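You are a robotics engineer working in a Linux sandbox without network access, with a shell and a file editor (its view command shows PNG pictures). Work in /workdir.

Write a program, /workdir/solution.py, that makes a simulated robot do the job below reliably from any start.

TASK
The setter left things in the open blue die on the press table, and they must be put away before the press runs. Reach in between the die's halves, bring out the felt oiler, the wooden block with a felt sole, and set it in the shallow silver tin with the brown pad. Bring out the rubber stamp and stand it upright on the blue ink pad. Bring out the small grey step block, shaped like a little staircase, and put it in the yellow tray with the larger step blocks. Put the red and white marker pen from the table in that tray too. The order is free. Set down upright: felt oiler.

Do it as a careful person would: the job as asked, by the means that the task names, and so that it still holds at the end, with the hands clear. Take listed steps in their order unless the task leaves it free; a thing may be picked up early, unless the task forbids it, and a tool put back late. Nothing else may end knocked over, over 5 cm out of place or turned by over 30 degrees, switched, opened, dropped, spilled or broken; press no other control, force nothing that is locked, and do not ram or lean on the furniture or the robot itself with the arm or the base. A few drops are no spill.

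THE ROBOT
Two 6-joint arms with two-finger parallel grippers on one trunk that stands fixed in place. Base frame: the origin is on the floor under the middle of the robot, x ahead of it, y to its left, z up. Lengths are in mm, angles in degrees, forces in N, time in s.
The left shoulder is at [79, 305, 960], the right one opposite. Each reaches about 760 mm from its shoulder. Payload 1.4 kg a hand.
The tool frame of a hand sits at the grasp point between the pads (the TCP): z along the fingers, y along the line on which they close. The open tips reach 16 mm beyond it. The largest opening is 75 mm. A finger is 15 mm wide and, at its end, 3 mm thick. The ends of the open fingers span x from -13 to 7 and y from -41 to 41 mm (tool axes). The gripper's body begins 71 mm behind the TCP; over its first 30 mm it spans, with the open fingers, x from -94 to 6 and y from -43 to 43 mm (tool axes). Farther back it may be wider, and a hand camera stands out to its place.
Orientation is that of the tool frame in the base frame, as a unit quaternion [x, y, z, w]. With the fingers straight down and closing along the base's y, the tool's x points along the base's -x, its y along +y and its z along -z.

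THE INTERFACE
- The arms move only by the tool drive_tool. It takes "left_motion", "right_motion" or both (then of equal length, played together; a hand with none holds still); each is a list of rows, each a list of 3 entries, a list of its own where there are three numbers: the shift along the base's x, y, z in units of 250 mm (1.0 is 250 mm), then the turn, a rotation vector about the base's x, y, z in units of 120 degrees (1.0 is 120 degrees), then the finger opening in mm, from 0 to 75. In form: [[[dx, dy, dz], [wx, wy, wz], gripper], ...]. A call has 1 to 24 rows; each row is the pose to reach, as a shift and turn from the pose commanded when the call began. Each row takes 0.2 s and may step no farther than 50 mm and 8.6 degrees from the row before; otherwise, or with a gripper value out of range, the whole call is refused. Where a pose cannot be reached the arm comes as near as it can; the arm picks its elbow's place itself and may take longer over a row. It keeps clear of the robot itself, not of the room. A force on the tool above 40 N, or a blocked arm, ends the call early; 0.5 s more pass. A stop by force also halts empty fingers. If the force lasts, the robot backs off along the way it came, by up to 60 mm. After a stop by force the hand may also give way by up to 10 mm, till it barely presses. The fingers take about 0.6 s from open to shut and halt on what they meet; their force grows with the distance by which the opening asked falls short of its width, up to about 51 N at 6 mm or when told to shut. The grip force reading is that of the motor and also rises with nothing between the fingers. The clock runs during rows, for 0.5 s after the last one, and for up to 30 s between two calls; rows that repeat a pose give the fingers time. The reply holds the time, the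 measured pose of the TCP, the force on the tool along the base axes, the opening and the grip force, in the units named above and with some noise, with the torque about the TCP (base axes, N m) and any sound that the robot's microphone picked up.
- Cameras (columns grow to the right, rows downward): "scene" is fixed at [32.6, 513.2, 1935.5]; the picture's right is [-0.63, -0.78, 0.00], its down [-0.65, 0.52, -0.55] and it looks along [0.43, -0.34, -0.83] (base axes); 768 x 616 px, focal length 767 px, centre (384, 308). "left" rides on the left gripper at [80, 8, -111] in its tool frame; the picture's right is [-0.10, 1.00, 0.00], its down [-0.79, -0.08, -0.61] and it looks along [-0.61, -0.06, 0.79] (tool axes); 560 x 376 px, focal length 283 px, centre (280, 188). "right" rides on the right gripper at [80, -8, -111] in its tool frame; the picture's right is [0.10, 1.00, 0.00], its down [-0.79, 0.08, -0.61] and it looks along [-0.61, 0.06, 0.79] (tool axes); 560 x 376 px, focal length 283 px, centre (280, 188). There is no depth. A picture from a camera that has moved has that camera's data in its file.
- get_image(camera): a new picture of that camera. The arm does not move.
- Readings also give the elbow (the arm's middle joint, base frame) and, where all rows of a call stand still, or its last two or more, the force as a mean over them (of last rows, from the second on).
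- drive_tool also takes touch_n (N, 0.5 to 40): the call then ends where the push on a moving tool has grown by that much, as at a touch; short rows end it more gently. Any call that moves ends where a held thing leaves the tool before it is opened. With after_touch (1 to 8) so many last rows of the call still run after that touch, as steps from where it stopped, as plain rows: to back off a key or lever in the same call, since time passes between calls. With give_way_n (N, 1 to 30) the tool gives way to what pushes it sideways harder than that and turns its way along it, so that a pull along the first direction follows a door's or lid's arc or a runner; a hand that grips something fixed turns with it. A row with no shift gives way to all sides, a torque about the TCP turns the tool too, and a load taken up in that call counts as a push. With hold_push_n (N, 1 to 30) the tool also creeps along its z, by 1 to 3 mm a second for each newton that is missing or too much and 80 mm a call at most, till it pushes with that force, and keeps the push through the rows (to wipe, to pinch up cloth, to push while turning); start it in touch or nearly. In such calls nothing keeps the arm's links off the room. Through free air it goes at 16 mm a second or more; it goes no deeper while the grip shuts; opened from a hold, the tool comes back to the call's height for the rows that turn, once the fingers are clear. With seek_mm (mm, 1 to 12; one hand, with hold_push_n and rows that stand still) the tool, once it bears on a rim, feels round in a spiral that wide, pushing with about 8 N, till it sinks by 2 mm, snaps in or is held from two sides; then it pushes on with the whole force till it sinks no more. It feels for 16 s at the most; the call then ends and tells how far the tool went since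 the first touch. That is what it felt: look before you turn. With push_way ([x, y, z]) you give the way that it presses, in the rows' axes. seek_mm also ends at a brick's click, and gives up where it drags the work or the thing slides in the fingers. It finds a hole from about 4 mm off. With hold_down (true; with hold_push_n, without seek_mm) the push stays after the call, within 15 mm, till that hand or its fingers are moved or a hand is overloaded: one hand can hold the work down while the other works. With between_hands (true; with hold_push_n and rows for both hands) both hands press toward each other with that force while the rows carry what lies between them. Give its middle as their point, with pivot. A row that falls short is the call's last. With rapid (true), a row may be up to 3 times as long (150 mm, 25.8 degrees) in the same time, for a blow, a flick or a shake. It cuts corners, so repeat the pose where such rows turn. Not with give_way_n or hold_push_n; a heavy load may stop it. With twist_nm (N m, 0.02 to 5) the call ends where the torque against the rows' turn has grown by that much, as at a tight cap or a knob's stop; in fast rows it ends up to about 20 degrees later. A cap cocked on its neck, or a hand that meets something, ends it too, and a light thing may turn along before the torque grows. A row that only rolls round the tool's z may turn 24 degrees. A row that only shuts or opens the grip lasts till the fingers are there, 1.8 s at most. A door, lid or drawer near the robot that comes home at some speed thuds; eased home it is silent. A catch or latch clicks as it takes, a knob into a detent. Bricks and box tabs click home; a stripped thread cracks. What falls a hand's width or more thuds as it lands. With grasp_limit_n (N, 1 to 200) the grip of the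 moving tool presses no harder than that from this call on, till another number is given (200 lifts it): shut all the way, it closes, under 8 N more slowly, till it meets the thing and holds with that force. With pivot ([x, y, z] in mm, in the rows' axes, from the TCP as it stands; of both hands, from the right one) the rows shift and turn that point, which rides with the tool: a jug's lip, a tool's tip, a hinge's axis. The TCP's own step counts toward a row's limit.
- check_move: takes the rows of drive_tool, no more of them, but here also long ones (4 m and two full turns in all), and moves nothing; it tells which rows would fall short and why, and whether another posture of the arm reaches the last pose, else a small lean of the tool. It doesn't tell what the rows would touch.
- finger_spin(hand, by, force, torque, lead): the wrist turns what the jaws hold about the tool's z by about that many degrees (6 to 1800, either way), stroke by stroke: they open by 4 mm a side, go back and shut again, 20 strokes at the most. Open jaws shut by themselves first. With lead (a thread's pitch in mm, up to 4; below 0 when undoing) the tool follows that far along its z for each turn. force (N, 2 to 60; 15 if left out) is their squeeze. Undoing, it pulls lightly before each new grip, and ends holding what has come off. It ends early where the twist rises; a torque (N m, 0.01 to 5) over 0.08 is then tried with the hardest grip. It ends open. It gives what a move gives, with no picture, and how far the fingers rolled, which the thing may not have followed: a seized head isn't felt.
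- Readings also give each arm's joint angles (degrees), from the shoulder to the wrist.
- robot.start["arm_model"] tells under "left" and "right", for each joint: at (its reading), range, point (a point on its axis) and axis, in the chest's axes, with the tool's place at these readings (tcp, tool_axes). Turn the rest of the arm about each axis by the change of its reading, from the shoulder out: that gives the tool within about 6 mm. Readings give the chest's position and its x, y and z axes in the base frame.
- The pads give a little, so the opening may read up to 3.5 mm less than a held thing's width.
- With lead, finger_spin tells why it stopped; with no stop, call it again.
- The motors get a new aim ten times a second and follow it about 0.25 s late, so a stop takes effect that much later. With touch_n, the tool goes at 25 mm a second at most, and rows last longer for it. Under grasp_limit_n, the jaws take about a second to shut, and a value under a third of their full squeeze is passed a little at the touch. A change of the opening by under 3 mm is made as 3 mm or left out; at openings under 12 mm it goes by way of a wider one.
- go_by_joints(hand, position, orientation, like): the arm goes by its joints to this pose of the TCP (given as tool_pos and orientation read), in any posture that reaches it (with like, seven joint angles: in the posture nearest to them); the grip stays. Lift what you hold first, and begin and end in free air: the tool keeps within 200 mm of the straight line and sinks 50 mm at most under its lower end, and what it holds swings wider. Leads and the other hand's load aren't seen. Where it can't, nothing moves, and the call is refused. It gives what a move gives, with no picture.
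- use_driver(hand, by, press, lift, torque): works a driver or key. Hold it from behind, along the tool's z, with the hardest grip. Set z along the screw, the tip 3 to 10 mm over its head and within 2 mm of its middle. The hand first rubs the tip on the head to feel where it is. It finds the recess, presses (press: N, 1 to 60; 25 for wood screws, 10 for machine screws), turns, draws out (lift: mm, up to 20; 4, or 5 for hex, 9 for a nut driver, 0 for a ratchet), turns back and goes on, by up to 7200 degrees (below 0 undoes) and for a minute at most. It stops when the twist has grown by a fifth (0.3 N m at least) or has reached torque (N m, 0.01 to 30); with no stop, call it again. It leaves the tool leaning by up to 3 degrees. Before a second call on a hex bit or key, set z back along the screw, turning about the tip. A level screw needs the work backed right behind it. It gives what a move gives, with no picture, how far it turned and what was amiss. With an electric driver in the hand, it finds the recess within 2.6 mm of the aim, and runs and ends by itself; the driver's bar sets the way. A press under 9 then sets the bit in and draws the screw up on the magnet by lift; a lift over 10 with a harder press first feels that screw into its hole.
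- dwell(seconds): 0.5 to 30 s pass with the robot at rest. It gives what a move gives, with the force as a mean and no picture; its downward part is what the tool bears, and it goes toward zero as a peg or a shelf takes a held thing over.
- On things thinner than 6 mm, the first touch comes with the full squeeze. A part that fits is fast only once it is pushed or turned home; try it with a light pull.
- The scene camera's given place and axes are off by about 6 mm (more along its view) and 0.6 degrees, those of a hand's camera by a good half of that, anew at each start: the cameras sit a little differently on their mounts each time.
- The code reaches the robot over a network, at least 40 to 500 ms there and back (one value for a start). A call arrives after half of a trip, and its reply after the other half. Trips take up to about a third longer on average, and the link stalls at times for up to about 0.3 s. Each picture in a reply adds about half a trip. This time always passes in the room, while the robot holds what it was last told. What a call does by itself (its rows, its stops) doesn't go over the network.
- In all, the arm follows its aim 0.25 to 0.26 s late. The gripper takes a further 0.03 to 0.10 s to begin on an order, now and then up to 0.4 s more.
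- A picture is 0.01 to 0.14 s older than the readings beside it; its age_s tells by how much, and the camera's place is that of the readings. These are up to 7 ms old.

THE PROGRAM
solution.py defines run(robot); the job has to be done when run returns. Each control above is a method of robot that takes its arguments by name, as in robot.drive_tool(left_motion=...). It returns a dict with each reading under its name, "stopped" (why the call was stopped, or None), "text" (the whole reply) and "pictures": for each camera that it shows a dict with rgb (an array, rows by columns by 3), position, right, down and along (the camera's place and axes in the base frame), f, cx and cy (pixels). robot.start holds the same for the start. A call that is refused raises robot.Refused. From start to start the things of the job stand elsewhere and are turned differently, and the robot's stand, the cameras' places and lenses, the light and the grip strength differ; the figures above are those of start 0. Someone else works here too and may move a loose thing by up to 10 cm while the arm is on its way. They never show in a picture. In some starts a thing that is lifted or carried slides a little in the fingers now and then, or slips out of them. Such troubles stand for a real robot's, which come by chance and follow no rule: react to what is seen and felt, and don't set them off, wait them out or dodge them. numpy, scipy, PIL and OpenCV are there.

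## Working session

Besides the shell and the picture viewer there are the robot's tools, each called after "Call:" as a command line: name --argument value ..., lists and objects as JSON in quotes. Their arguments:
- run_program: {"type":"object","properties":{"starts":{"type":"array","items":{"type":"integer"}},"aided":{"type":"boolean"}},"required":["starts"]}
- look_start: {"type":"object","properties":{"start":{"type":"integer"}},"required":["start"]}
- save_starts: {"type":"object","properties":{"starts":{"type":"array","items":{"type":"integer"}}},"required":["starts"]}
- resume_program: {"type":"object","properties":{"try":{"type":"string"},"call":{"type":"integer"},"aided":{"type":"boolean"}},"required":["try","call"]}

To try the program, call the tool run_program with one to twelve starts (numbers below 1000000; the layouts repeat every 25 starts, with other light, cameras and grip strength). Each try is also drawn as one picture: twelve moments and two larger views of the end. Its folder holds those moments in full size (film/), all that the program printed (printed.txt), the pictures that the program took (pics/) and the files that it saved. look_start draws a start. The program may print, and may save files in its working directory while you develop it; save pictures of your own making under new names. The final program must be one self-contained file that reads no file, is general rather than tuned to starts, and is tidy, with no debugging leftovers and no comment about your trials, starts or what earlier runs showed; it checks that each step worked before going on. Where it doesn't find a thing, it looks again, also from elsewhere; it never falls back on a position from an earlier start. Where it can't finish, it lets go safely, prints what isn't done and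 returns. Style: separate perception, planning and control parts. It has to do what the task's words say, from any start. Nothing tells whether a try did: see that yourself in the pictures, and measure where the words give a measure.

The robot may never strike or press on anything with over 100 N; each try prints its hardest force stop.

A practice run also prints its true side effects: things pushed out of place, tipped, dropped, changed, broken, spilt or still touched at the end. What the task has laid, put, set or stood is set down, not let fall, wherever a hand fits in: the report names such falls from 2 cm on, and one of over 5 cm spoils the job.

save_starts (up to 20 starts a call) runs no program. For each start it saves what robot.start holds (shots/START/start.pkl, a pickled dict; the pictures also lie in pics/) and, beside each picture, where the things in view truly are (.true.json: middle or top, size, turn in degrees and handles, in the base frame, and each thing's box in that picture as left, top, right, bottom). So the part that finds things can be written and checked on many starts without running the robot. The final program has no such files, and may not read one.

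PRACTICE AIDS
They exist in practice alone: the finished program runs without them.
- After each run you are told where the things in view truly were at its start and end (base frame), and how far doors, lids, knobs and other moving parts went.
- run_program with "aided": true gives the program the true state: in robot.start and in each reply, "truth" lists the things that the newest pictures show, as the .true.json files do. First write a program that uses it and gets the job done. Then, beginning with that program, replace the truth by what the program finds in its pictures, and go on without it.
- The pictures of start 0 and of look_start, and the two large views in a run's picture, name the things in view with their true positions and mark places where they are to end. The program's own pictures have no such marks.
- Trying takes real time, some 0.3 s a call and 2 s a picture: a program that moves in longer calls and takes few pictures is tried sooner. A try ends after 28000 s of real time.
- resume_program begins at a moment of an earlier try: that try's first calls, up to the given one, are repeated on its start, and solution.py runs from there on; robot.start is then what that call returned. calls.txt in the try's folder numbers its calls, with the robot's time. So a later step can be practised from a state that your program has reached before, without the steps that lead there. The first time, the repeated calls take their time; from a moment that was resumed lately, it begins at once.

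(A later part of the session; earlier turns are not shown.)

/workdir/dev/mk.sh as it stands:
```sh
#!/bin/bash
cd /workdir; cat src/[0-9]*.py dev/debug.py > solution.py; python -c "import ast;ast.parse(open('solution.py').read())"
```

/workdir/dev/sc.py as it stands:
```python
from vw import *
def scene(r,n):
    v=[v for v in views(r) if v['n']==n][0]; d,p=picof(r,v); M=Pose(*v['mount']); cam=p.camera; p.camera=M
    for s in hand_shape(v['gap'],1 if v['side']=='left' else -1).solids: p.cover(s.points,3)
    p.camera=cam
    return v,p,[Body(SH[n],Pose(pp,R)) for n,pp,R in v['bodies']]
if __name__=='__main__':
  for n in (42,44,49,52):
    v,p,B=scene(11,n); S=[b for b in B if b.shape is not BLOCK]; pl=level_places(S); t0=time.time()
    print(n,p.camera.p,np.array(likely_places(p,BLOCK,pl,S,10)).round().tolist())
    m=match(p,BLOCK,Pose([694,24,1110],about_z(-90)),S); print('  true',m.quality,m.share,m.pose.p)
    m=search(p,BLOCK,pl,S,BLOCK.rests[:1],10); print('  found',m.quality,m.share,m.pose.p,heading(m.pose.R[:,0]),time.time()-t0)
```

```bash
cd /workdir/dev; export OMP_NUM_THREADS=1 OPENBLAS_NUM_THREADS=1; cat mc.py st.py; (timeout 300 python mc.py o "range(14)" > /tmp/mo.txt 2>&1; timeout 200 python mc.py p "range(8)" > /tmp/mp.txt 2>&1) & timeout 500 python mc.py s "range(14)" 2>&1 | tail -20; wait; cat /tmp/mo.txt /tmp/mp.txt
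```

```text
# random resting poses in front of the press: is there a view and a plan?
from tp import *
import multiprocessing as mp
K={'b':BLOCK,'o':OILER,'s':STAMP,'p':PEN}[sys.argv[1]]
def one(i):
    rng=np.random.default_rng(i); s=int(rng.choice([x for x in range(25) if x!=6])); room,arms,pl=setup(s)
    if HOMES[K] not in room.things: return
    for k in CARRIED[:CARRIED.index(K)+1]: room.things.pop(k,None)
    P=room.places_for(K); L=room.press.pose.inward(P); P=P[((L[:,0]<-15)|(L[:,2]>150))&(L[:,0]<60)&(L[:,0]>-290)&(np.abs(L[:,1])<300)]
    while True:
        ri=rng.integers(len(K.rests)); T=Pose(P[rng.integers(len(P))],about_z(rng.uniform(0,360)))@K.rests[ri][0]
        if not overlaps(Body(K,T),room.bodies(),0.5) and (TRAY not in room.things or not within(T.p+5*UP,room.things[TRAY])): break
    t0=time.time(); V=pl.viewpoints(Body(K,T).middle,K); hid=9
    if V: a,tool=V[0]; eye=(tool@a.mount).p; hid=np.mean(np.min([b.entry(eye,Body(K,T).corners+2*UP) for b in room.bodies()],0)<1)
    room.put(K,T); th=room.things[K]; g=pl.goals(K,HOMES[K]); t1=time.time()
    m,stops=pl.next_move(K,HOMES[K])
    near=min((b.distance(T.outward(K.skin)+30*UP,200).min().round(),b.shape.name) for b in room.bodies(K))
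    if not m or stops>1 or len(sys.argv)>3: print(i,s,'rest',ri,room.press.pose.inward(T.p).round(),near,'views',len(V),f'{hid:.1f}',(stops,round(m.cost),m.grip.opening) if m else ('NONE',[bool(pl.picks(a,th,K.grips[1],3)) for a in arms]),f'{t1-t0:.0f}s {time.time()-t1:.0f}s',flush=True)
if __name__=='__main__':
    with mp.Pool(2) as P: P.map(one,eval(sys.argv[2]),1)
# planner state from a recorded view
from sc import *
import re
class R:
    def __init__(s,d): s.start=d
def errors(r):
    E={}
    for l in open(rundir(r)+'/log.txt'):
        m=re.match(r'\[(\d+) \d+s\]\s+view (\w+) \w+ err \[([^]]*)\]',l)
        if m: E[int(m[1])]=(m[2],np.array(m[3].split(),float))
    return E
def state(r,n):
    s=int(rundir(r).split('start')[-1]); d=load(s if os.path.exists(f'/workdir/shots/{s}') else s%25); arms=[Arm(R(d),h) for h in('left','right')]
    V=views(r); v=[v for v in V if v['n']==n][0]; B=[Body(SH[k],Pose(p,Rm)) for k,p,Rm in v['bodies']]
    room=Room(B[0])
    for b in B[1:]:
        if b.shape is LARGE_BLOCK: room.blocks.append(b)
        else: room.things[b.shape]=b
    for a in arms:
        a.mount=Pose([80,8*a.mirror,-111],np.array([[-.098*a.mirror,-.787,-.609],[.995,-.078*a.mirror,-.06*a.mirror],[0,-.612,.791]]))
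        for k,(side,e) in errors(r).items():
            if k<=n and side==a.side: a.error=e
        if a.side==v['side']:
            a.mount=Pose(*v['mount']); a.reading=a.joints_for(Pose(*v['camera'])@a.mount.inverse())-a.error[:6]; a.gap=v['gap']
            if v['held']: a.held=Body(SH[v['held'][0]],Pose(*v['held'][1:]))
    return room,arms,Planner(room,arms)
def lean(T): return np.degrees(np.arccos(-T.R[...,2,2])).round()
4 18 rest 2 [-258.   48.   49.] (28.0, 'oil tin') views 8 0.0 (2, 76, 68) 1s 157s
5 17 rest 2 [-17. -40. 194.] (1.0, 'press') views 7 0.0 ('NONE', [False, False]) 0s 7s
7 23 rest 1 [ -15. -128.  225.] (25.0, 'press') views 6 0.0 ('NONE', [False, False]) 0s 31s
1 12 rest 2 [-197.  221.   45.] (24.0, 'oil tin') views 10 0.0 ('NONE', [True, False]) 1s 244s
10 19 rest 2 [-147.  283.   35.] (30.0, 'press') views 8 0.0 (2, 89, 50) 1s 166s
0 21 rest 1 [-282.    1.   22.] (30.0, 'press') views 11 0.0 (2, 59, 75.0) 0s 70s
2 21 rest 1 [-270.   37.   22.] (28.0, 'oil tin') views 11 0.0 (2, 55, 75.0) 1s 81s
4 18 rest 3 [-221.   42.   60.] (27.0, 'oil tin') views 8 0.0 (2, 65, 75.0) 1s 45s
5 17 rest 3 [ 18. -28. 205.] (3.0, 'press') views 7 0.0 ('NONE', [False, False]) 0s 8s
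7 23 rest 2 [ 19. -99. 238.] (28.0, 'press') views 5 0.0 (2, 62, 75.0) 1s 16s
1 12 rest 3 [-179.  188.   56.] (24.0, 'oil tin') views 10 0.0 ('NONE', [True, False]) 1s 232s
0 21 rest 0 [ -33. -230.    1.] (15.0, 'press') views 9 0.0 ('NONE', [False, False]) 12s 11s
```

```bash
cd /workdir; bash dev/mk.sh; grep -c _DROPS solution.py; cp -r src /tmp/src_019
```

```text
0
```

Call:
run_program --starts '[105,109,110,112,113,114]'

```text
start 105: the program ran to its end; ended at 553 s after 203 calls; force stops 0; side effects: none; picture: runs/019_start105/film.png
truly, at the start (base frame, mm): felt oiler middle [737.0, 380.0, 1133.0], turned -90.0 degrees; oil tin top [440.0, 450.0, 904.0], turned -90.0 degrees; rubber stamp middle [740.0, 280.0, 1149.0], turned -90.0 degrees; small step block middle [740.0, 170.0, 1127.0], turned -90.0 degrees; parts tray middle [450.0, 50.0, 937.0], turned -90.0 degrees; marker pen middle [567.0, 455.0, 909.0], turned 109.0 degrees; ink pad middle [439.0, 270.0, 908.0], turned -59.0 degrees; oil pad tin middle [440.0, 450.0, 908.0], turned -90.0 degrees; large step block middle [480.0, 87.0, 924.0], turned -81.0 degrees; large step block middle [480.0, 12.0, 924.0], turned -83.0 degrees; spanner middle [670.0, -530.0, 904.0], turned -82.0 degrees
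truly, at the end (base frame, mm): felt oiler middle [443.0, 450.0, 935.0], turned -90.0 degrees; oil tin top [440.0, 450.0, 904.0], turned -90.0 degrees; rubber stamp middle [415.0, 251.0, 953.0], turned -59.0 degrees; ink pad top [408.0, 251.0, 914.0], turned -59.0 degrees; small step block middle [445.0, 72.0, 920.0], turned -138.0 degrees; parts tray middle [450.0, 50.0, 937.0], turned -90.0 degrees; marker pen middle [548.0, 51.0, 912.0], turned 91.0 degrees; oil pad tin middle [440.0, 450.0, 908.0], turned -90.0 degrees; ink pad middle [439.0, 270.0, 908.0], turned -59.0 degrees
truly, parts that move: die lifter pad slides from 0 (shut) to 52 (open) mm: -0 at the start, -0 to -0 on the way, -0 at the end
RESULT small step block True
RESULT marker pen True
RESULT felt oiler True
RESULT rubber stamp True
All four things are put away.
cpu 128.033423955 real 935.2009651660919

start 109: the program ran to its end; ended at 493 s after 167 calls; force stops 0; side effects: none; picture: runs/019_start109/film.png
truly, at the start (base frame, mm): felt oiler middle [737.0, -120.0, 1133.0], turned -90.0 degrees; oil tin top [421.0, -46.0, 904.0], turned 99.0 degrees; rubber stamp middle [740.0, -220.0, 1149.0], turned -90.0 degrees; ink pad top [450.0, -215.0, 914.0], turned 72.0 degrees; small step block middle [740.0, -330.0, 1127.0], turned -90.0 degrees; parts tray middle [450.0, -450.0, 937.0], turned -90.0 degrees; marker pen middle [563.0, -230.0, 909.0], turned 109.0 degrees; ink pad middle [416.0, -204.0, 908.0], turned 72.0 degrees; large step block middle [400.0, -413.0, 924.0], turned -95.0 degrees; large step block middle [480.0, -413.0, 924.0], turned -81.0 degrees; large step block middle [400.0, -488.0, 924.0], turned -91.0 degrees; large step block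 middle [480.0, -488.0, 924.0], turned -83.0 degrees; oil pad tin middle [421.0, -46.0, 908.0], turned 99.0 degrees; strap clamp middle [660.0, 400.0, 910.0], turned -86.0 degrees; front heel block middle [662.0, 205.0, 909.0], turned -90.0 degrees; front die strap middle [662.0, 140.0, 928.0], turned -90.0 degrees
truly, at the end (base frame, mm): felt oiler middle [737.0, -120.0, 1133.0], turned -90.0 degrees; oil tin top [421.0, -46.0, 904.0], turned 99.0 degrees; rubber stamp middle [452.0, -215.0, 953.0], turned -107.0 degrees; ink pad top [450.0, -215.0, 914.0], turned 72.0 degrees; small step block middle [520.0, -446.0, 921.0], turned -93.0 degrees; parts tray middle [450.0, -450.0, 937.0], turned -90.0 degrees; marker pen middle [446.0, -450.0, 913.0], turned 91.0 degrees; large step block middle [400.0, -488.0, 924.0], turned -91.0 degrees; large step block middle [400.0, -413.0, 924.0], turned -95.0 degrees; large step block middle [480.0, -488.0, 924.0], turned -83.0 degrees; large step block middle [483.0, -412.0, 924.0], turned -79.0 degrees
truly, parts that move: die lifter pad slides from 0 (shut) to 52 (open) mm: -0 at the start, -0 to -0 on the way, -0 at the end
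Setback: the small step block is not where it was.
RESULT small step block True
RESULT marker pen True
Setback: the felt oiler is not where it was.
Setback: the felt oiler lies otherwise than was planned for.
RESULT felt oiler True
Setback: the rubber stamp lies otherwise than was planned for.
RESULT rubber stamp True
All four things are put away.
cpu 165.12629121799998 real 849.4148955345154

start 110: the program ran to its end; ended at 604 s after 228 calls; force stops 0; side effects: none; picture: runs/019_start110/film.png
truly, at the start (base frame, mm): felt oiler middle [737.0, -120.0, 1133.0], turned -90.0 degrees; oil tin top [442.0, -41.0, 904.0], turned 112.0 degrees; rubber stamp middle [740.0, -220.0, 1149.0], turned -90.0 degrees; ink pad top [446.0, -210.0, 914.0], turned 112.0 degrees; small step block middle [740.0, -330.0, 1127.0], turned -90.0 degrees; parts tray middle [450.0, -450.0, 937.0], turned -90.0 degrees; marker pen middle [572.0, -166.0, 909.0], turned 124.0 degrees; large step block middle [400.0, -488.0, 924.0], turned -91.0 degrees; large step block middle [400.0, -413.0, 924.0], turned -95.0 degrees; large step block middle [480.0, -488.0, 924.0], turned -83.0 degrees; large step block middle [480.0, -413.0, 924.0], turned -81.0 degrees; ink pad middle [412.0, -223.0, 908.0], turned 112.0 degrees; strap clamp middle [660.0, 400.0, 910.0], turned -86.0 degrees; front heel block middle [662.0, 205.0, 909.0], turned -90.0 degrees; oil pad tin middle [442.0, -41.0, 908.0], turned 112.0 degrees; front die strap middle [662.0, 140.0, 928.0], turned -90.0 degrees
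truly, at the end (base frame, mm): felt oiler middle [442.0, -42.0, 935.0], turned 112.0 degrees; oil tin top [442.0, -41.0, 904.0], turned 112.0 degrees; rubber stamp middle [454.0, -208.0, 953.0], turned -69.0 degrees; ink pad top [446.0, -210.0, 914.0], turned 112.0 degrees; small step block middle [440.0, -433.0, 920.0], turned -105.0 degrees; parts tray middle [450.0, -450.0, 937.0], turned -90.0 degrees; marker pen middle [531.0, -452.0, 913.0], turned 91.0 degrees; large step block middle [400.0, -488.0, 924.0], turned -91.0 degrees; large step block middle [400.0, -413.0, 924.0], turned -95.0 degrees; large step block middle [480.0, -488.0, 924.0], turned -83.0 degrees; large step block middle [486.0, -404.0, 924.0], turned -85.0 degrees
truly, parts that move: die lifter pad slides from 0 (shut) to 52 (open) mm: -0 at the start, -0 to -0 on the way, -0 at the end
RESULT small step block True
RESULT marker pen True
RESULT felt oiler True
RESULT rubber stamp True
All four things are put away.
cpu 126.893747978 real 982.8249356746674

start 112: the program ran to its end; ended at 483 s after 197 calls; force stops 0; side effects: none; picture: runs/019_start112/film.png
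truly, at the start (base frame, mm): felt oiler middle [687.0, 230.0, 1133.0], turned -90.0 degrees; oil tin top [381.0, 308.0, 904.0], turned 73.0 degrees; rubber stamp middle [690.0, 130.0, 1149.0], turned -90.0 degrees; ink pad top [407.0, 149.0, 914.0], turned 96.0 degrees; small step block middle [690.0, 20.0, 1127.0], turned -90.0 degrees; parts tray middle [400.0, -100.0, 937.0], turned -90.0 degrees; marker pen middle [502.0, 146.0, 909.0], turned 79.0 degrees; oil pad tin middle [381.0, 308.0, 908.0], turned 73.0 degrees; ink pad middle [371.0, 145.0, 908.0], turned 96.0 degrees; large step block middle [350.0, -138.0, 924.0], turned -91.0 degrees; clamp nut middle [612.0, 472.0, 946.0], turned -90.0 degrees; front die strap middle [612.0, 490.0, 928.0], turned -90.0 degrees; large step block middle [430.0, -138.0, 924.0], turned -83.0 degrees; large step block middle [350.0, -63.0, 924.0], turned -95.0 degrees; large step block middle [430.0, -63.0, 924.0], turned -81.0 degrees; front heel block middle [612.0, 555.0, 909.0], turned -90.0 degrees
truly, at the end (base frame, mm): felt oiler middle [381.0, 306.0, 935.0], turned -107.0 degrees; oil tin top [381.0, 308.0, 904.0], turned 73.0 degrees; rubber stamp middle [409.0, 145.0, 953.0], turned -87.0 degrees; ink pad top [407.0, 149.0, 914.0], turned 96.0 degrees; small step block middle [372.0, -66.0, 920.0], turned -95.0 degrees; parts tray middle [400.0, -100.0, 937.0], turned -90.0 degrees; marker pen middle [487.0, -109.0, 912.0], turned 91.0 degrees; oil pad tin middle [381.0, 308.0, 908.0], turned 73.0 degrees
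truly, parts that move: die lifter pad slides from 0 (shut) to 52 (open) mm: -0 at the start, -0 to -0 on the way, -0 at the end
RESULT small step block True
RESULT marker pen True
Setback: the felt oiler lies otherwise than was planned for.
RESULT felt oiler True
RESULT rubber stamp True
All four things are put away.
cpu 115.743639454 real 837.2459769248962

start 113: the program ran to its end; ended at 1027 s after 330 calls; force stops 0; side effects: oil pad tipped; oil tin was pushed out of place; picture: runs/019_start113/film.png
truly, at the start (base frame, mm): felt oiler middle [737.0, -120.0, 1133.0], turned -90.0 degrees; oil tin top [440.0, -50.0, 904.0], turned -90.0 degrees; rubber stamp middle [740.0, -220.0, 1149.0], turned -90.0 degrees; ink pad top [425.0, -191.0, 914.0], turned -142.0 degrees; small step block middle [740.0, -330.0, 1127.0], turned -90.0 degrees; parts tray middle [450.0, -450.0, 937.0], turned -90.0 degrees; marker pen middle [592.0, -185.0, 909.0], turned 121.0 degrees; large step block middle [400.0, -413.0, 924.0], turned -95.0 degrees; ink pad middle [447.0, -220.0, 908.0], turned -142.0 degrees; large step block middle [480.0, -413.0, 924.0], turned -81.0 degrees; large step block middle [400.0, -488.0, 924.0], turned -91.0 degrees; large step block middle [480.0, -488.0, 924.0], turned -83.0 degrees; oil pad tin middle [440.0, -50.0, 908.0], turned -90.0 degrees; strap clamp middle [660.0, 400.0, 910.0], turned -86.0 degrees; front heel block middle [662.0, 205.0, 909.0], turned -90.0 degrees; front die strap middle [662.0, 140.0, 928.0], turned -90.0 degrees
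truly, at the end (base frame, mm): felt oiler middle [432.0, 222.0, 922.0], turned 178.0 degrees; oil tin top [354.0, 2.0, 904.0], turned -111.0 degrees; rubber stamp middle [428.0, -193.0, 953.0], turned -134.0 degrees; ink pad top [425.0, -191.0, 914.0], turned -142.0 degrees; small step block middle [443.0, -424.0, 920.0], turned -89.0 degrees; parts tray middle [450.0, -450.0, 937.0], turned -90.0 degrees; marker pen middle [523.0, -454.0, 913.0], turned 92.0 degrees; large step block middle [400.0, -488.0, 924.0], turned -91.0 degrees; large step block middle [400.0, -413.0, 924.0], turned -95.0 degrees; large step block middle [480.0, -488.0, 924.0], turned -83.0 degrees; large step block middle [478.0, -409.0, 924.0], turned -85.0 degrees
truly, parts that move: die lifter pad slides from 0 (shut) to 52 (open) mm: -0 at the start, -0 to -0 on the way, -0 at the end
RESULT small step block True
RESULT marker pen True
Setback: the fingers missed the felt oiler.
Setback: the felt oiler is not where it was.
Setback: the felt oiler is not where it was.
Setback: the felt oiler is not where it was.
Setback: no grip brings the felt oiler to the oil tin.
Setback: no grip brings the felt oiler to the oil tin.
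Setback: the left arm does not get to its aim.
Setback: the left arm was stopped (stopped in row 3 (left hand): the arm was blocked; the commanded pose is now the measured one).
RESULT felt oiler False
RESULT rubber stamp True
Setback: the felt oiler lies otherwise than was planned for.
Setback: no grip brings the felt oiler to the oil tin.
Setback: there is no room to set the felt oiler down.
Setback: there is no room to set the felt oiler down.
Setback: there is no room to set the felt oiler down.
Setback: there is no room to set the felt oiler down.
Setback: there is no room to set the felt oiler down.
Setback: there is no room to set the felt oiler down.
Setback: there is no room to set the felt oiler down.
RESULT felt oiler False
Not done: the felt oiler is not in its place, the oil tin.
cpu 519.323004204 real 1826.176896572113

start 114: the program ran to its end; ended at 662 s after 232 calls; force stops 0; side effects: none; picture: runs/019_start114/film.png
truly, at the start (base frame, mm): felt oiler middle [687.0, 230.0, 1133.0], turned -90.0 degrees; oil tin top [395.0, 303.0, 904.0], turned 28.0 degrees; rubber stamp middle [690.0, 130.0, 1149.0], turned -90.0 degrees; ink pad top [354.0, 130.0, 914.0], turned -90.0 degrees; small step block middle [690.0, 20.0, 1127.0], turned -90.0 degrees; parts tray middle [411.0, -47.0, 937.0], turned -81.0 degrees; marker pen middle [539.0, 197.0, 909.0], turned -88.0 degrees; oil pad tin middle [395.0, 303.0, 908.0], turned 28.0 degrees; ink pad middle [390.0, 130.0, 908.0], turned -90.0 degrees; large step block middle [356.0, -18.0, 924.0], turned -86.0 degrees; large step block middle [435.0, -5.0, 924.0], turned -72.0 degrees; clamp nut middle [612.0, 472.0, 946.0], turned -90.0 degrees; front die strap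 middle [612.0, 490.0, 928.0], turned -90.0 degrees; large step block middle [368.0, -92.0, 924.0], turned -82.0 degrees; front heel block middle [612.0, 555.0, 909.0], turned -90.0 degrees; large step block middle [447.0, -79.0, 924.0], turned -74.0 degrees
truly, at the end (base frame, mm): felt oiler middle [395.0, 301.0, 935.0], turned -152.0 degrees; oil tin top [395.0, 303.0, 904.0], turned 28.0 degrees; rubber stamp middle [357.0, 129.0, 953.0], turned -90.0 degrees; ink pad top [354.0, 130.0, 914.0], turned -90.0 degrees; small step block middle [402.0, -23.0, 920.0], turned -72.0 degrees; parts tray middle [411.0, -47.0, 937.0], turned -81.0 degrees; marker pen middle [485.0, -45.0, 913.0], turned -79.0 degrees; oil pad tin middle [395.0, 303.0, 908.0], turned 28.0 degrees
truly, parts that move: die lifter pad slides from 0 (shut) to 52 (open) mm: -0 at the start, -0 to -0 on the way, -0 at the end
Setback: the small step block is not where it was.
Setback: the small step block is not where it was.
Setback: the small step block is not where it was.
RESULT small step block True
RESULT marker pen True
RESULT felt oiler True
RESULT rubber stamp True
All four things are put away.
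cpu 176.913601124 real 1063.2030494213104
```

```bash
cd /workdir; grep -v "^\[[0-9]* [0-9]*s\]     d " runs/019_start109/log.txt | cut -c1-230 | head -220
```

```text
[3 2s] mount left [-0.6  1.6  3.1 -0.1 -0.  -0. ] 0.76
[7 12s] mount right [ 1.  -0.6 -0.4  0.   0.  -0. ] 0.6
[10 20s] mount right [ 1.2 -1.6 -0.8  0.1  0.  -0. ] 0.74
[12 20s]   miss yellow tray 0.0 0.0
[12 20s]   see yellow tray 0.9 1.0
[12 20s]   miss ink pad 0.0 0.0
[12 20s]   see ink pad 0.89 1.0
[12 20s]   miss oil tin 0.0 0.0
[12 20s]   see oil tin 0.98 1.0
[12 20s]   miss marker pen 0.0 0.0
[12 20s]   see marker pen 0.9 1.0
[12 20s]   miss felt oiler 0.0 0.0
[12 20s]   see felt oiler 0.63 1.0
[12 20s]   miss rubber stamp 0.0 0.0
[12 20s]   see rubber stamp 0.87 0.46
[12 20s]   large 0.9 1.0
[12 20s]   large 0.9 1.0
[12 20s]   large 0.86 0.94
[12 20s]   large 0.85 0.93
[12 20s]   large 0.72 0.64
[12 20s]   large 0.0 0.0
[14 58s]   settled [ 3.8  0.7 -3.8] [-0.8  0.4  0.3]
[15 58s]   register 0.64 248 [-0.3  1.4  0.6  2.9 -0.6 -0.   8.6 -2.8  3.8]
[15 58s]   see rubber stamp 0.56 1.0
[15 58s]   miss small step block 0.0 0.0
[15 58s]   see small step block 0.57 1.0
[15 58s]   view right True err [-0.3  1.3  0.4  3.5 -0.8 -0.  10.1 -3.4  4.8] []
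[16 74s]   settled [-1.1 -0.9  0.2] [ 0.1 -0.  -0.2]
[17 74s]   register 0.62 274 [ 0.3 -0.  -0.   0.3  0.3  0.  -0.2 -2.4  0.1]
[17 74s]   see rubber stamp 0.41 0.99
[17 74s]   miss small step block 0.0 0.0
[17 74s]   see small step block 0.66 1.0
[17 74s]   view right True err [-0.1  1.2  0.4  3.9 -0.6 -0.  10.4 -5.7  4.9] [('block', [740.0, -332.0, 1127.0])]
[18 90s]   settled [-3.  -1.  -1.7] [-0.1 -0.1 -0.2]
[19 90s]   register 0.62 207 [-0.  -0.1  0.1  0.  -0.  -0.3  1.1  0.2  0.1]
[19 90s]   see rubber stamp 0.5 1.0
[19 90s]   see small step block 0.72 1.0
[19 90s]   view right True err [-0.2  1.2  0.5  3.8 -0.6 -0.4 11.7 -4.8  5.2] [('block', [729.0, -326.0, 1127.0])]
[19 90s] PLAN small step block 0 right 41.0 [ 429.7 -429.   920.8] [ -3.5  31.8  74.6 -16.4  86.6  -0. ] [-18.6  30.2  77.5  62.9  86.8 -18.5]
[20 96s]   settled [-3.2 -1.7  9.4] [ 0.4 -1.2  0.4]
[21 96s]   register 0.71 198 [ 0.3 -0.2  0.2  0.2 -0.1  0.4  0.8 -0.2 -0.1]
[21 96s]   see rubber stamp 0.52 1.0
[21 96s]   miss small step block 0.62 1.0
[21 96s]   see small step block 0.62 1.0
[21 96s]   view right True err [ 0.1  1.   0.7  4.1 -0.6  0.  12.7 -5.1  5.1] []
[21 96s] SETBACK the small step block is not where it was
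[24 116s]   settled [ 0.2 -1.1  2.6] [ 0.  -0.7  0.2]
[25 116s]   register 0.65 215 [-0.2 -0.1 -0.1  0.1  0.1  0.   0.  -0.1 -0.3]
[25 116s]   see rubber stamp 0.51 1.0
[25 116s]   miss small step block 0.0 0.0
[25 116s]   see small step block 0.72 1.0
[25 116s]   view right True err [-0.   0.8  0.7  4.2 -0.5  0.1 12.7 -5.1  4.8] [('block', [736.0, -333.0, 1127.0])]
[26 133s]   settled [-0.2  2.3  0.6] [-0.7 -0.3 -0.2]
[27 133s]   register 0.63 212 [-0.1 -0.2  0.1  0.1 -0.4 -0.3  1.2  0.4  0.3]
[27 133s]   see rubber stamp 0.56 0.85
[27 133s]   see small step block 0.72 1.0
[27 133s]   view right True err [-0.2  0.5  0.8  4.3 -1.  -0.3 14.1 -4.3  5.2] [('block', [746.0, -336.0, 1127.0])]
[27 133s] PLAN small step block 0 right 43.0 [ 517.5 -446.7  917.3] [-4.1 37.5 59.9 -1.3 87.3 -0.3] [-20.6  26.9  85.4  35.5  78.5 -17.6]
[28 140s]   settled [-0.4 -4.  -0.1] [0.4 0.1 0.8]
[29 140s]   register 0.54 283 [ 0.1 -0.   0.2 -0.   0.1  0.2  0.4  0.1 -0.3]
[29 140s]   see rubber stamp 0.38 0.69
[29 140s]   see small step block 0.67 1.0
[29 140s]   view right True err [-0.1  0.4  1.   4.4 -0.9 -0.2 14.5 -4.   4.9] [('block', [740.0, -333.0, 1127.0])]
[30 145s]   settled [-0.4 -1.1 -2.1] [ 0.7  0.6 -1. ]
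[31 145s]   register 0.59 287 [ 0.   0.1 -0.2  0.1  0.1 -0.   0.5  0.1 -0.6]
[31 145s]   see rubber stamp 0.29 0.28
[31 145s]   see small step block 0.65 1.0
[31 145s]   view right True err [-0.1  0.6  0.8  4.5 -0.8 -0.2 15.  -3.9  4.3] [('block', [740.0, -333.0, 1127.0])]
[36 154s]   settled [ 0.5  0.6 -0.6] [-0.1  0.1  0.1]
[38 158s]   settled [ 0.2 -0.2 -1.1] [ 0.1  0.3 -0. ]
[38 158s]   grip small step block tool [ 732.7 -341.3 1135.1] true None force [-3.9 -0.5 -1.2]
[39 159s]   gap 33.8 34
[45 170s]   settled [-2.  -2.  -2.1] [-0.3  0.2  0.3]
[45 170s]   placing 10 28.7 [ 517.5 -446.7  917.3] 0 [-20.8  26.7  85.3  35.4  78.2 -17.5]
[48 183s]   settled [ 1.  -0.8 -1.7] [-0.2  0.1 -0.4]
[49 183s]   grip 0.72 0.99 10 [-2.3  0.6  0.4] [-0.3 -0.5  0.1]
[49 183s]   register 0.76 250 [-0.1  0.  -0.2 -0.2  0.2  0.3  1.  -0.  -0.6]
[49 183s]   see yellow tray 1.01 0.31
[49 183s]   see marker pen 0.86 0.43
[49 183s]   see rubber stamp 0.7 0.33
[49 183s]   large 0.0 0.0
[49 183s]   view right True err [-0.1  0.8  0.4  3.9 -0.8 -0.  15.9 -3.9  3.4] [('tray', [456.0, -448.0, 938.0]), ('pen', [562.0, -234.0, 910.0]), ('stamp', [719.0, -141.0, 1147.0])]
[49 183s]   placing 10 30.0 [ 518.8 -447.9  917.3] 0 [-20.9  26.8  85.1  35.9  78.8 -17.5]
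[49 183s]   settled [-3.  -0.5 -2. ] [-0.3  1.2 -0.6]
[51 191s]   settled [-1.4  0.2  1. ] [ 0.2 -0.3 -0.1]
[52 194s]   lower 1.4 [ 5.9 -1.6  0.4]
[53 196s]   lower -0.0 [0.3 1.1 0.2]
[53 196s]   release small step block tool [ 532.3 -456.9  938.4] true None force [0.3 1.1 0.2]
[57 202s]   register 0.83 172 [ 0.2 -0.2  0.2  0.  -0.   0.   0.3  0.5  0.1]
[57 202s]   see yellow tray 1.0 0.47
[57 202s]   see marker pen 0.94 0.4
[57 202s]   see rubber stamp 0.7 0.45
[57 202s]   see small step block 0.47 0.93
[57 202s]   view right True err [ 0.   0.6  0.8  3.7 -0.9 -0.  16.4 -3.5  3.2] [('tray', [452.0, -449.0, 938.0]), ('pen', [561.0, -234.0, 910.0]), ('stamp', [711.0, -150.0, 1147.0])]
[57 202s] RESULT small step block True
[60 210s]   see yellow tray 0.94 1.0
[60 210s]   see ink pad 0.95 1.0
[60 210s]   see oil tin 1.04 0.91
[60 210s]   see marker pen 0.96 1.0
[60 210s]   see felt oiler 0.66 0.97
[60 210s]   see rubber stamp 0.49 0.38
[60 210s]   see small step block 0.68 0.83
[60 210s] PLAN marker pen 0 right 26.4 [ 445.2 -452.3  906. ] [  7.6  34.2  74.3  53.8 101.8  78.8] [-22.2  22.1  89.6  58.  102.   67.2]
[64 227s]   settled [ 3.7 -1.1  9.6] [-0.1 -1.3 -0. ]
[65 227s]   register 0.71 123 [-0.2 -0.2  0.1  0.   0.5 -0.   0.3 -0.5  0. ]
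[65 227s]   see yellow tray 0.96 0.33
[65 227s]   see ink pad 0.74 0.6
[65 227s]   see marker pen 0.99 1.0
[65 227s]   view right True err [ 0.1  0.7  0.9  3.5  0.2  0.6 16.5 -2.6  4. ] [('tray', [455.0, -453.0, 938.0]), ('pad', [421.0, -205.0, 907.0]), ('pen', [563.0, -232.0, 910.0])]
[67 233s]   settled [-0.1 -0.9  0. ] [0.  0.4 0.4]
[68 233s]   register 0.74 140 [ 0.  -0.1  0.3  0.1 -0.3 -0.4  0.9 -0.7 -0.1]
[68 233s]   see yellow tray 0.96 0.37
[68 233s]   see ink pad 0.81 0.37
[68 233s]   see marker pen 0.99 0.9
[68 233s]   view right True err [ 0.   0.7  0.9  4.2 -0.4 -0.2 17.7 -2.3  4.5] [('tray', [455.0, -455.0, 938.0]), ('pad', [418.0, -209.0, 907.0]), ('pen', [562.0, -231.0, 910.0])]
[70 238s]   settled [0.5 0.  2.4] [ 0.1  0.  -0.1]
[72 241s]   settled [1.2 0.6 0.4] [0.1 0.1 0.2]
[73 243s]   lower -2.9 [-1.   0.8  3.4]
[74 244s]   lower -3.0 [ 2.2 -0.1  9.2]
[74 244s]   grip marker pen tool [ 556.6 -228.4  920.7] true None force [ 2.2 -0.1  9.2]
[75 247s]   gap 15.6 18
[79 254s]   settled [-0.4  0.4 -2.5] [-0.   0.3  0.3]
[79 254s]   placing 10 20.0 [ 440.9 -454.9  906. ] 0 [-23.2  20.8  93.1  54.6 101.2  66.1]
[80 263s]   settled [-0.  -2.5 -3.3] [ 0.2  0.5 -0.1]
[81 263s]   grip 0.78 0.77 1 [-0.2  0.8  4.2] [ 0.2 -0.1  0.2]
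[81 263s]   see yellow tray 0.98 0.4
[81 263s]   see small step block 0.46 0.92
[81 263s]   large 0.63 0.7
[81 263s]   view right False err [ 0.   0.7  1.5  3.7 -0.5 -0.  18.4 -2.3  3.4] [('tray', [448.0, -452.0, 938.0])]
[81 263s]   placing 10 23.1 [ 442.3 -451.6  906. ] 0 [-22.8  20.   93.1  55.3 101.   65.9]
[82 272s]   settled [-0.4  1.   2. ] [0.  0.1 0.4]
[84 276s]   settled [ 0.1  0.1 -0.1] [-0.  -0.1  0.1]
[85 279s]   lower -0.5 [ 2.  -0.4  1.3]
[86 281s]   lower -4.9 [0.4 0.4 1.6]
[87 282s]   lower -7.4 [-2.2  0.8  2.3]
[88 284s]   lower -8.5 [-2.7  0.4  6.1]
[88 284s]   release marker pen tool [ 442.2 -446.5  918.7] true None force [-2.7  0.4  6.1]
[92 290s]   register 0.87 94 [-0.2 -0.2 -0.  -0.2  0.2  0.2 -0.   0.2 -0.1]
[92 290s]   see yellow tray 0.95 0.6
[92 290s]   see marker pen 0.93 0.81
[92 290s]   see small step block 0.4 0.79
[92 290s]   view right True err [-0.5  1.   1.1  3.5 -0.5  0.1 17.5 -3.2  3.9] [('tray', [449.0, -453.0, 938.0]), ('pen', [445.0, -452.0, 915.0])]
[92 290s] RESULT marker pen True
[94 296s]   see yellow tray 0.95 1.0
[94 296s]   see ink pad 0.95 1.0
[94 296s]   see oil tin 1.04 0.85
[94 296s]   see marker pen 0.98 0.94
[94 296s]   see felt oiler 0.67 0.96
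[94 296s]   see rubber stamp 0.6 0.49
[94 296s]   see small step block 0.71 0.84
[94 296s] PLAN felt oiler 0 right 7.6 [421.3 -48.  911.5] [ 36.   12.8 101.9  38.3 103.5  24.6] [ 31.   27.6  80.3  60.   62.4 -65.1]
[96 307s]   settled [ 3.7 -0.2  0.8] [ 0.4 -0.8 -0.3]
[97 307s]   register 0.66 224 [ 0.5 -1.1  0.6  0.3  0.1 -0.6  0.3 -2.3 -0.5]
[97 307s]   see yellow tray 0.06 0.01
[97 307s]   see ink pad 0.81 0.8
[97 307s]   see oil tin 0.99 0.66
[97 307s]   see felt oiler 0.64 1.0
[97 307s]   view right True err [ 0.2 -0.3  1.8  3.7 -0.2 -0.3 17.5 -5.9  3. ] [('pad', [413.0, -208.0, 907.0]), ('tin', [419.0, -50.0, 909.0]), ('oiler', [401.0, -84.0, 934.0])]
[98 310s]   settled [-1.  -1.6  3.5] [ 0.4 -0.4 -0. ]
[99 310s]   register 0.78 275 [-0.   0.1 -0.1  0.   0.  -0.   0.2  0.2 -0.5]
[99 310s]   see ink pad 0.89 0.74
[99 310s]   see oil tin 0.97 0.63
[99 310s]   miss felt oiler 0.46 1.0
[99 310s]   see felt oiler 0.58 1.0
[99 310s]   view right True err [ 0.2 -0.2  1.8  3.7 -0.2 -0.3 17.8 -5.7  2.5] [('pad', [413.0, -207.0, 907.0]), ('tin', [418.0, -49.0, 909.0])]
[99 310s] SETBACK the felt oiler is not where it was
[100 316s]   settled [-1.1 -0.5 -4. ] [-0.8  0.8  0.1]
[101 316s]   register 0.71 272 [ 0.   0.1 -0.  -0.2  0.   0.1  0.   0.3  0.3]
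[101 316s]   see ink pad 0.86 0.46
[101 316s]   see oil tin 1.0 1.0
[101 316s]   miss felt oiler 0.0 0.0
[101 316s]   see felt oiler 0.72 1.0
[101 316s]   see rubber stamp 0.71 0.67
[101 316s]   view right True err [ 0.3 -0.1  1.7  3.5 -0.2 -0.2 18.1 -5.5  3.3] [('pad', [414.0, -205.0, 907.0]), ('tin', [420.0, -49.0, 909.0]), ('oiler', [396.0, -84.0, 934.0]), ('stamp', [702.0, -148.0, 1147.0])]
[101 316s] PLAN felt oiler 0 left 7.5 [419.9 -49.  911.5] [ 44.8  35.6  69.8  45.4  69.8 -31.8] [ 39.6  34.4  71.4  46.6  67.5 -36.2]
[105 339s]   settled [-0.8 -2.9 -3.2] [ 0.2  0.1 -0.8]
[106 339s]   register 0.87 251 [-0.5  0.1  0.1  1.3  0.9  1.8  1.4 -3.7  1.3]
[106 339s]   see yellow tray 1.0 1.0
[106 339s]   see ink pad 0.93 0.9
[106 339s]   see oil tin 1.02 0.24
[106 339s]   miss felt oiler 0.45 0.61
[106 339s]   see felt oiler 0.7 0.4
[106 339s]   see rubber stamp 0.37 0.08
[106 339s]   view left True err [-0.4  0.1  0.2  0.9  1.1  1.9 -0.6 -3.5  0.8] [('tray', [449.0, -459.0, 938.0]), ('pad', [414.0, -210.0, 907.0]), ('tin', [419.0, -49.0, 909.0]), ('oiler', [410.0, -36.0, 934.0])]
[106 339s] SETBACK the felt oiler lies otherwise than was planned for
[106 339s] RESULT felt oiler True
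[109 352s]   see yellow tray 0.92 1.0
[109 352s]   see ink pad 0.94 1.0
[109 352s]   see oil tin 1.04 1.0
[109 352s]   see marker pen 0.98 0.92
[109 352s]   see felt oiler 0.57 1.0
[109 352s]   see rubber stamp 0.5 0.41
[109 352s]   see small step block 0.65 0.93
[109 352s] PLAN rubber stamp 1 right 21.4 [ 412.7 -716.9  900. ] [14.3 35.5 51.4 13.1 90.8  0.1] [-59.1  22.8 120.8 -42.2  61.3  -5.5]
[111 367s]   settled [ 4.4  1.8 -1.5] [-0.3 -0.3  0.4]
[112 367s]   register 0.56 215 [-0.1  0.   0.   0.4  0.1  0.1  0.   0.3 -0.7]
[112 367s]   miss rubber stamp 0.42 1.0
[112 367s]   see rubber stamp 0.77 1.0
[112 367s]   view right True err [ 0.2 -0.1  1.7  3.9 -0.1 -0.1 18.1 -5.3  2.5] [('stamp', [741.0, -221.0, 1149.0])]
[112 367s] SETBACK the rubber stamp lies otherwise than was planned for
[113 371s] PLAN rubber stamp 1 right 26.6 [ 427.7 -716.9  900. ] [ 9.4 38.9 49.1  7.1 98.6  0.8] [-61.5  27.6 118.  -48.9  48.7  -4.4]
[114 378s]   settled [-3.  -4.3  9.5] [ 0.6 -0.9 -0.7]
[115 378s]   register 0.57 238 [ 0.3 -0.   0.   0.1 -0.1 -0.   0.3  0.2  0. ]
[115 378s]   see rubber stamp 0.84 1.0
[115 378s]   view right True err [ 0.5 -0.2  1.8  4.1 -0.2 -0.2 18.4 -5.1  2.7] [('stamp', [742.0, -222.0, 1149.0])]
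[117 383s]   settled [-0.6  0.2 -0.5] [-0.2  0.4  0. ]
[118 383s]   register 0.38 238 [-0.   0.   0.1 -0.   0.2  0.4 -0.1 -0.4  0.1]
[118 383s]   see rubber stamp 0.74 0.39
[118 383s]   view right False err [ 0.5 -0.2  1.8  4.1 -0.2 -0.2 18.4 -5.   2.7] [('stamp', [744.0, -219.0, 1149.0])]
[121 389s]   settled [-0.8 -0.4  2.1] [ 0.4 -0.6  0. ]
[123 392s]   settled [-1.4 -0.6 -1.8] [-0.   0.6 -0.3]
[123 392s]   grip rubber stamp tool [ 740.9 -218.7 1173.2] true None force [-8.6 -0.3 -4.1]
[124 395s]   gap 30.1 32
[129 404s]   settled [-0.7  0.2  4.7] [ 0.2 -0.8  0.3]
[129 404s]   placing 0 11.5 [ 427.7 -716.9  900. ] 0 [-61.5  27.7 117.7 -49.   48.3  -4.2]
[132 417s]   settled [ 2.1 -0.3 -1.8] [-0.3  0.4 -0.3]
[133 417s]   grip 0.64 0.94 10 [-2.7 -0.3 -2.1] [-1.   1.7 -0.2]
[133 417s]   register 0.56 269 [-0.4 -0.  -0.2  0.2  0.   0.9 -0.8 -0.5  0.9]
[133 417s]   view right True err [ 0.  -0.2  1.6  4.3 -0.2  0.7 17.5 -5.7  3.7] []
[134 417s]   see yellow tray 0.94 1.0
```

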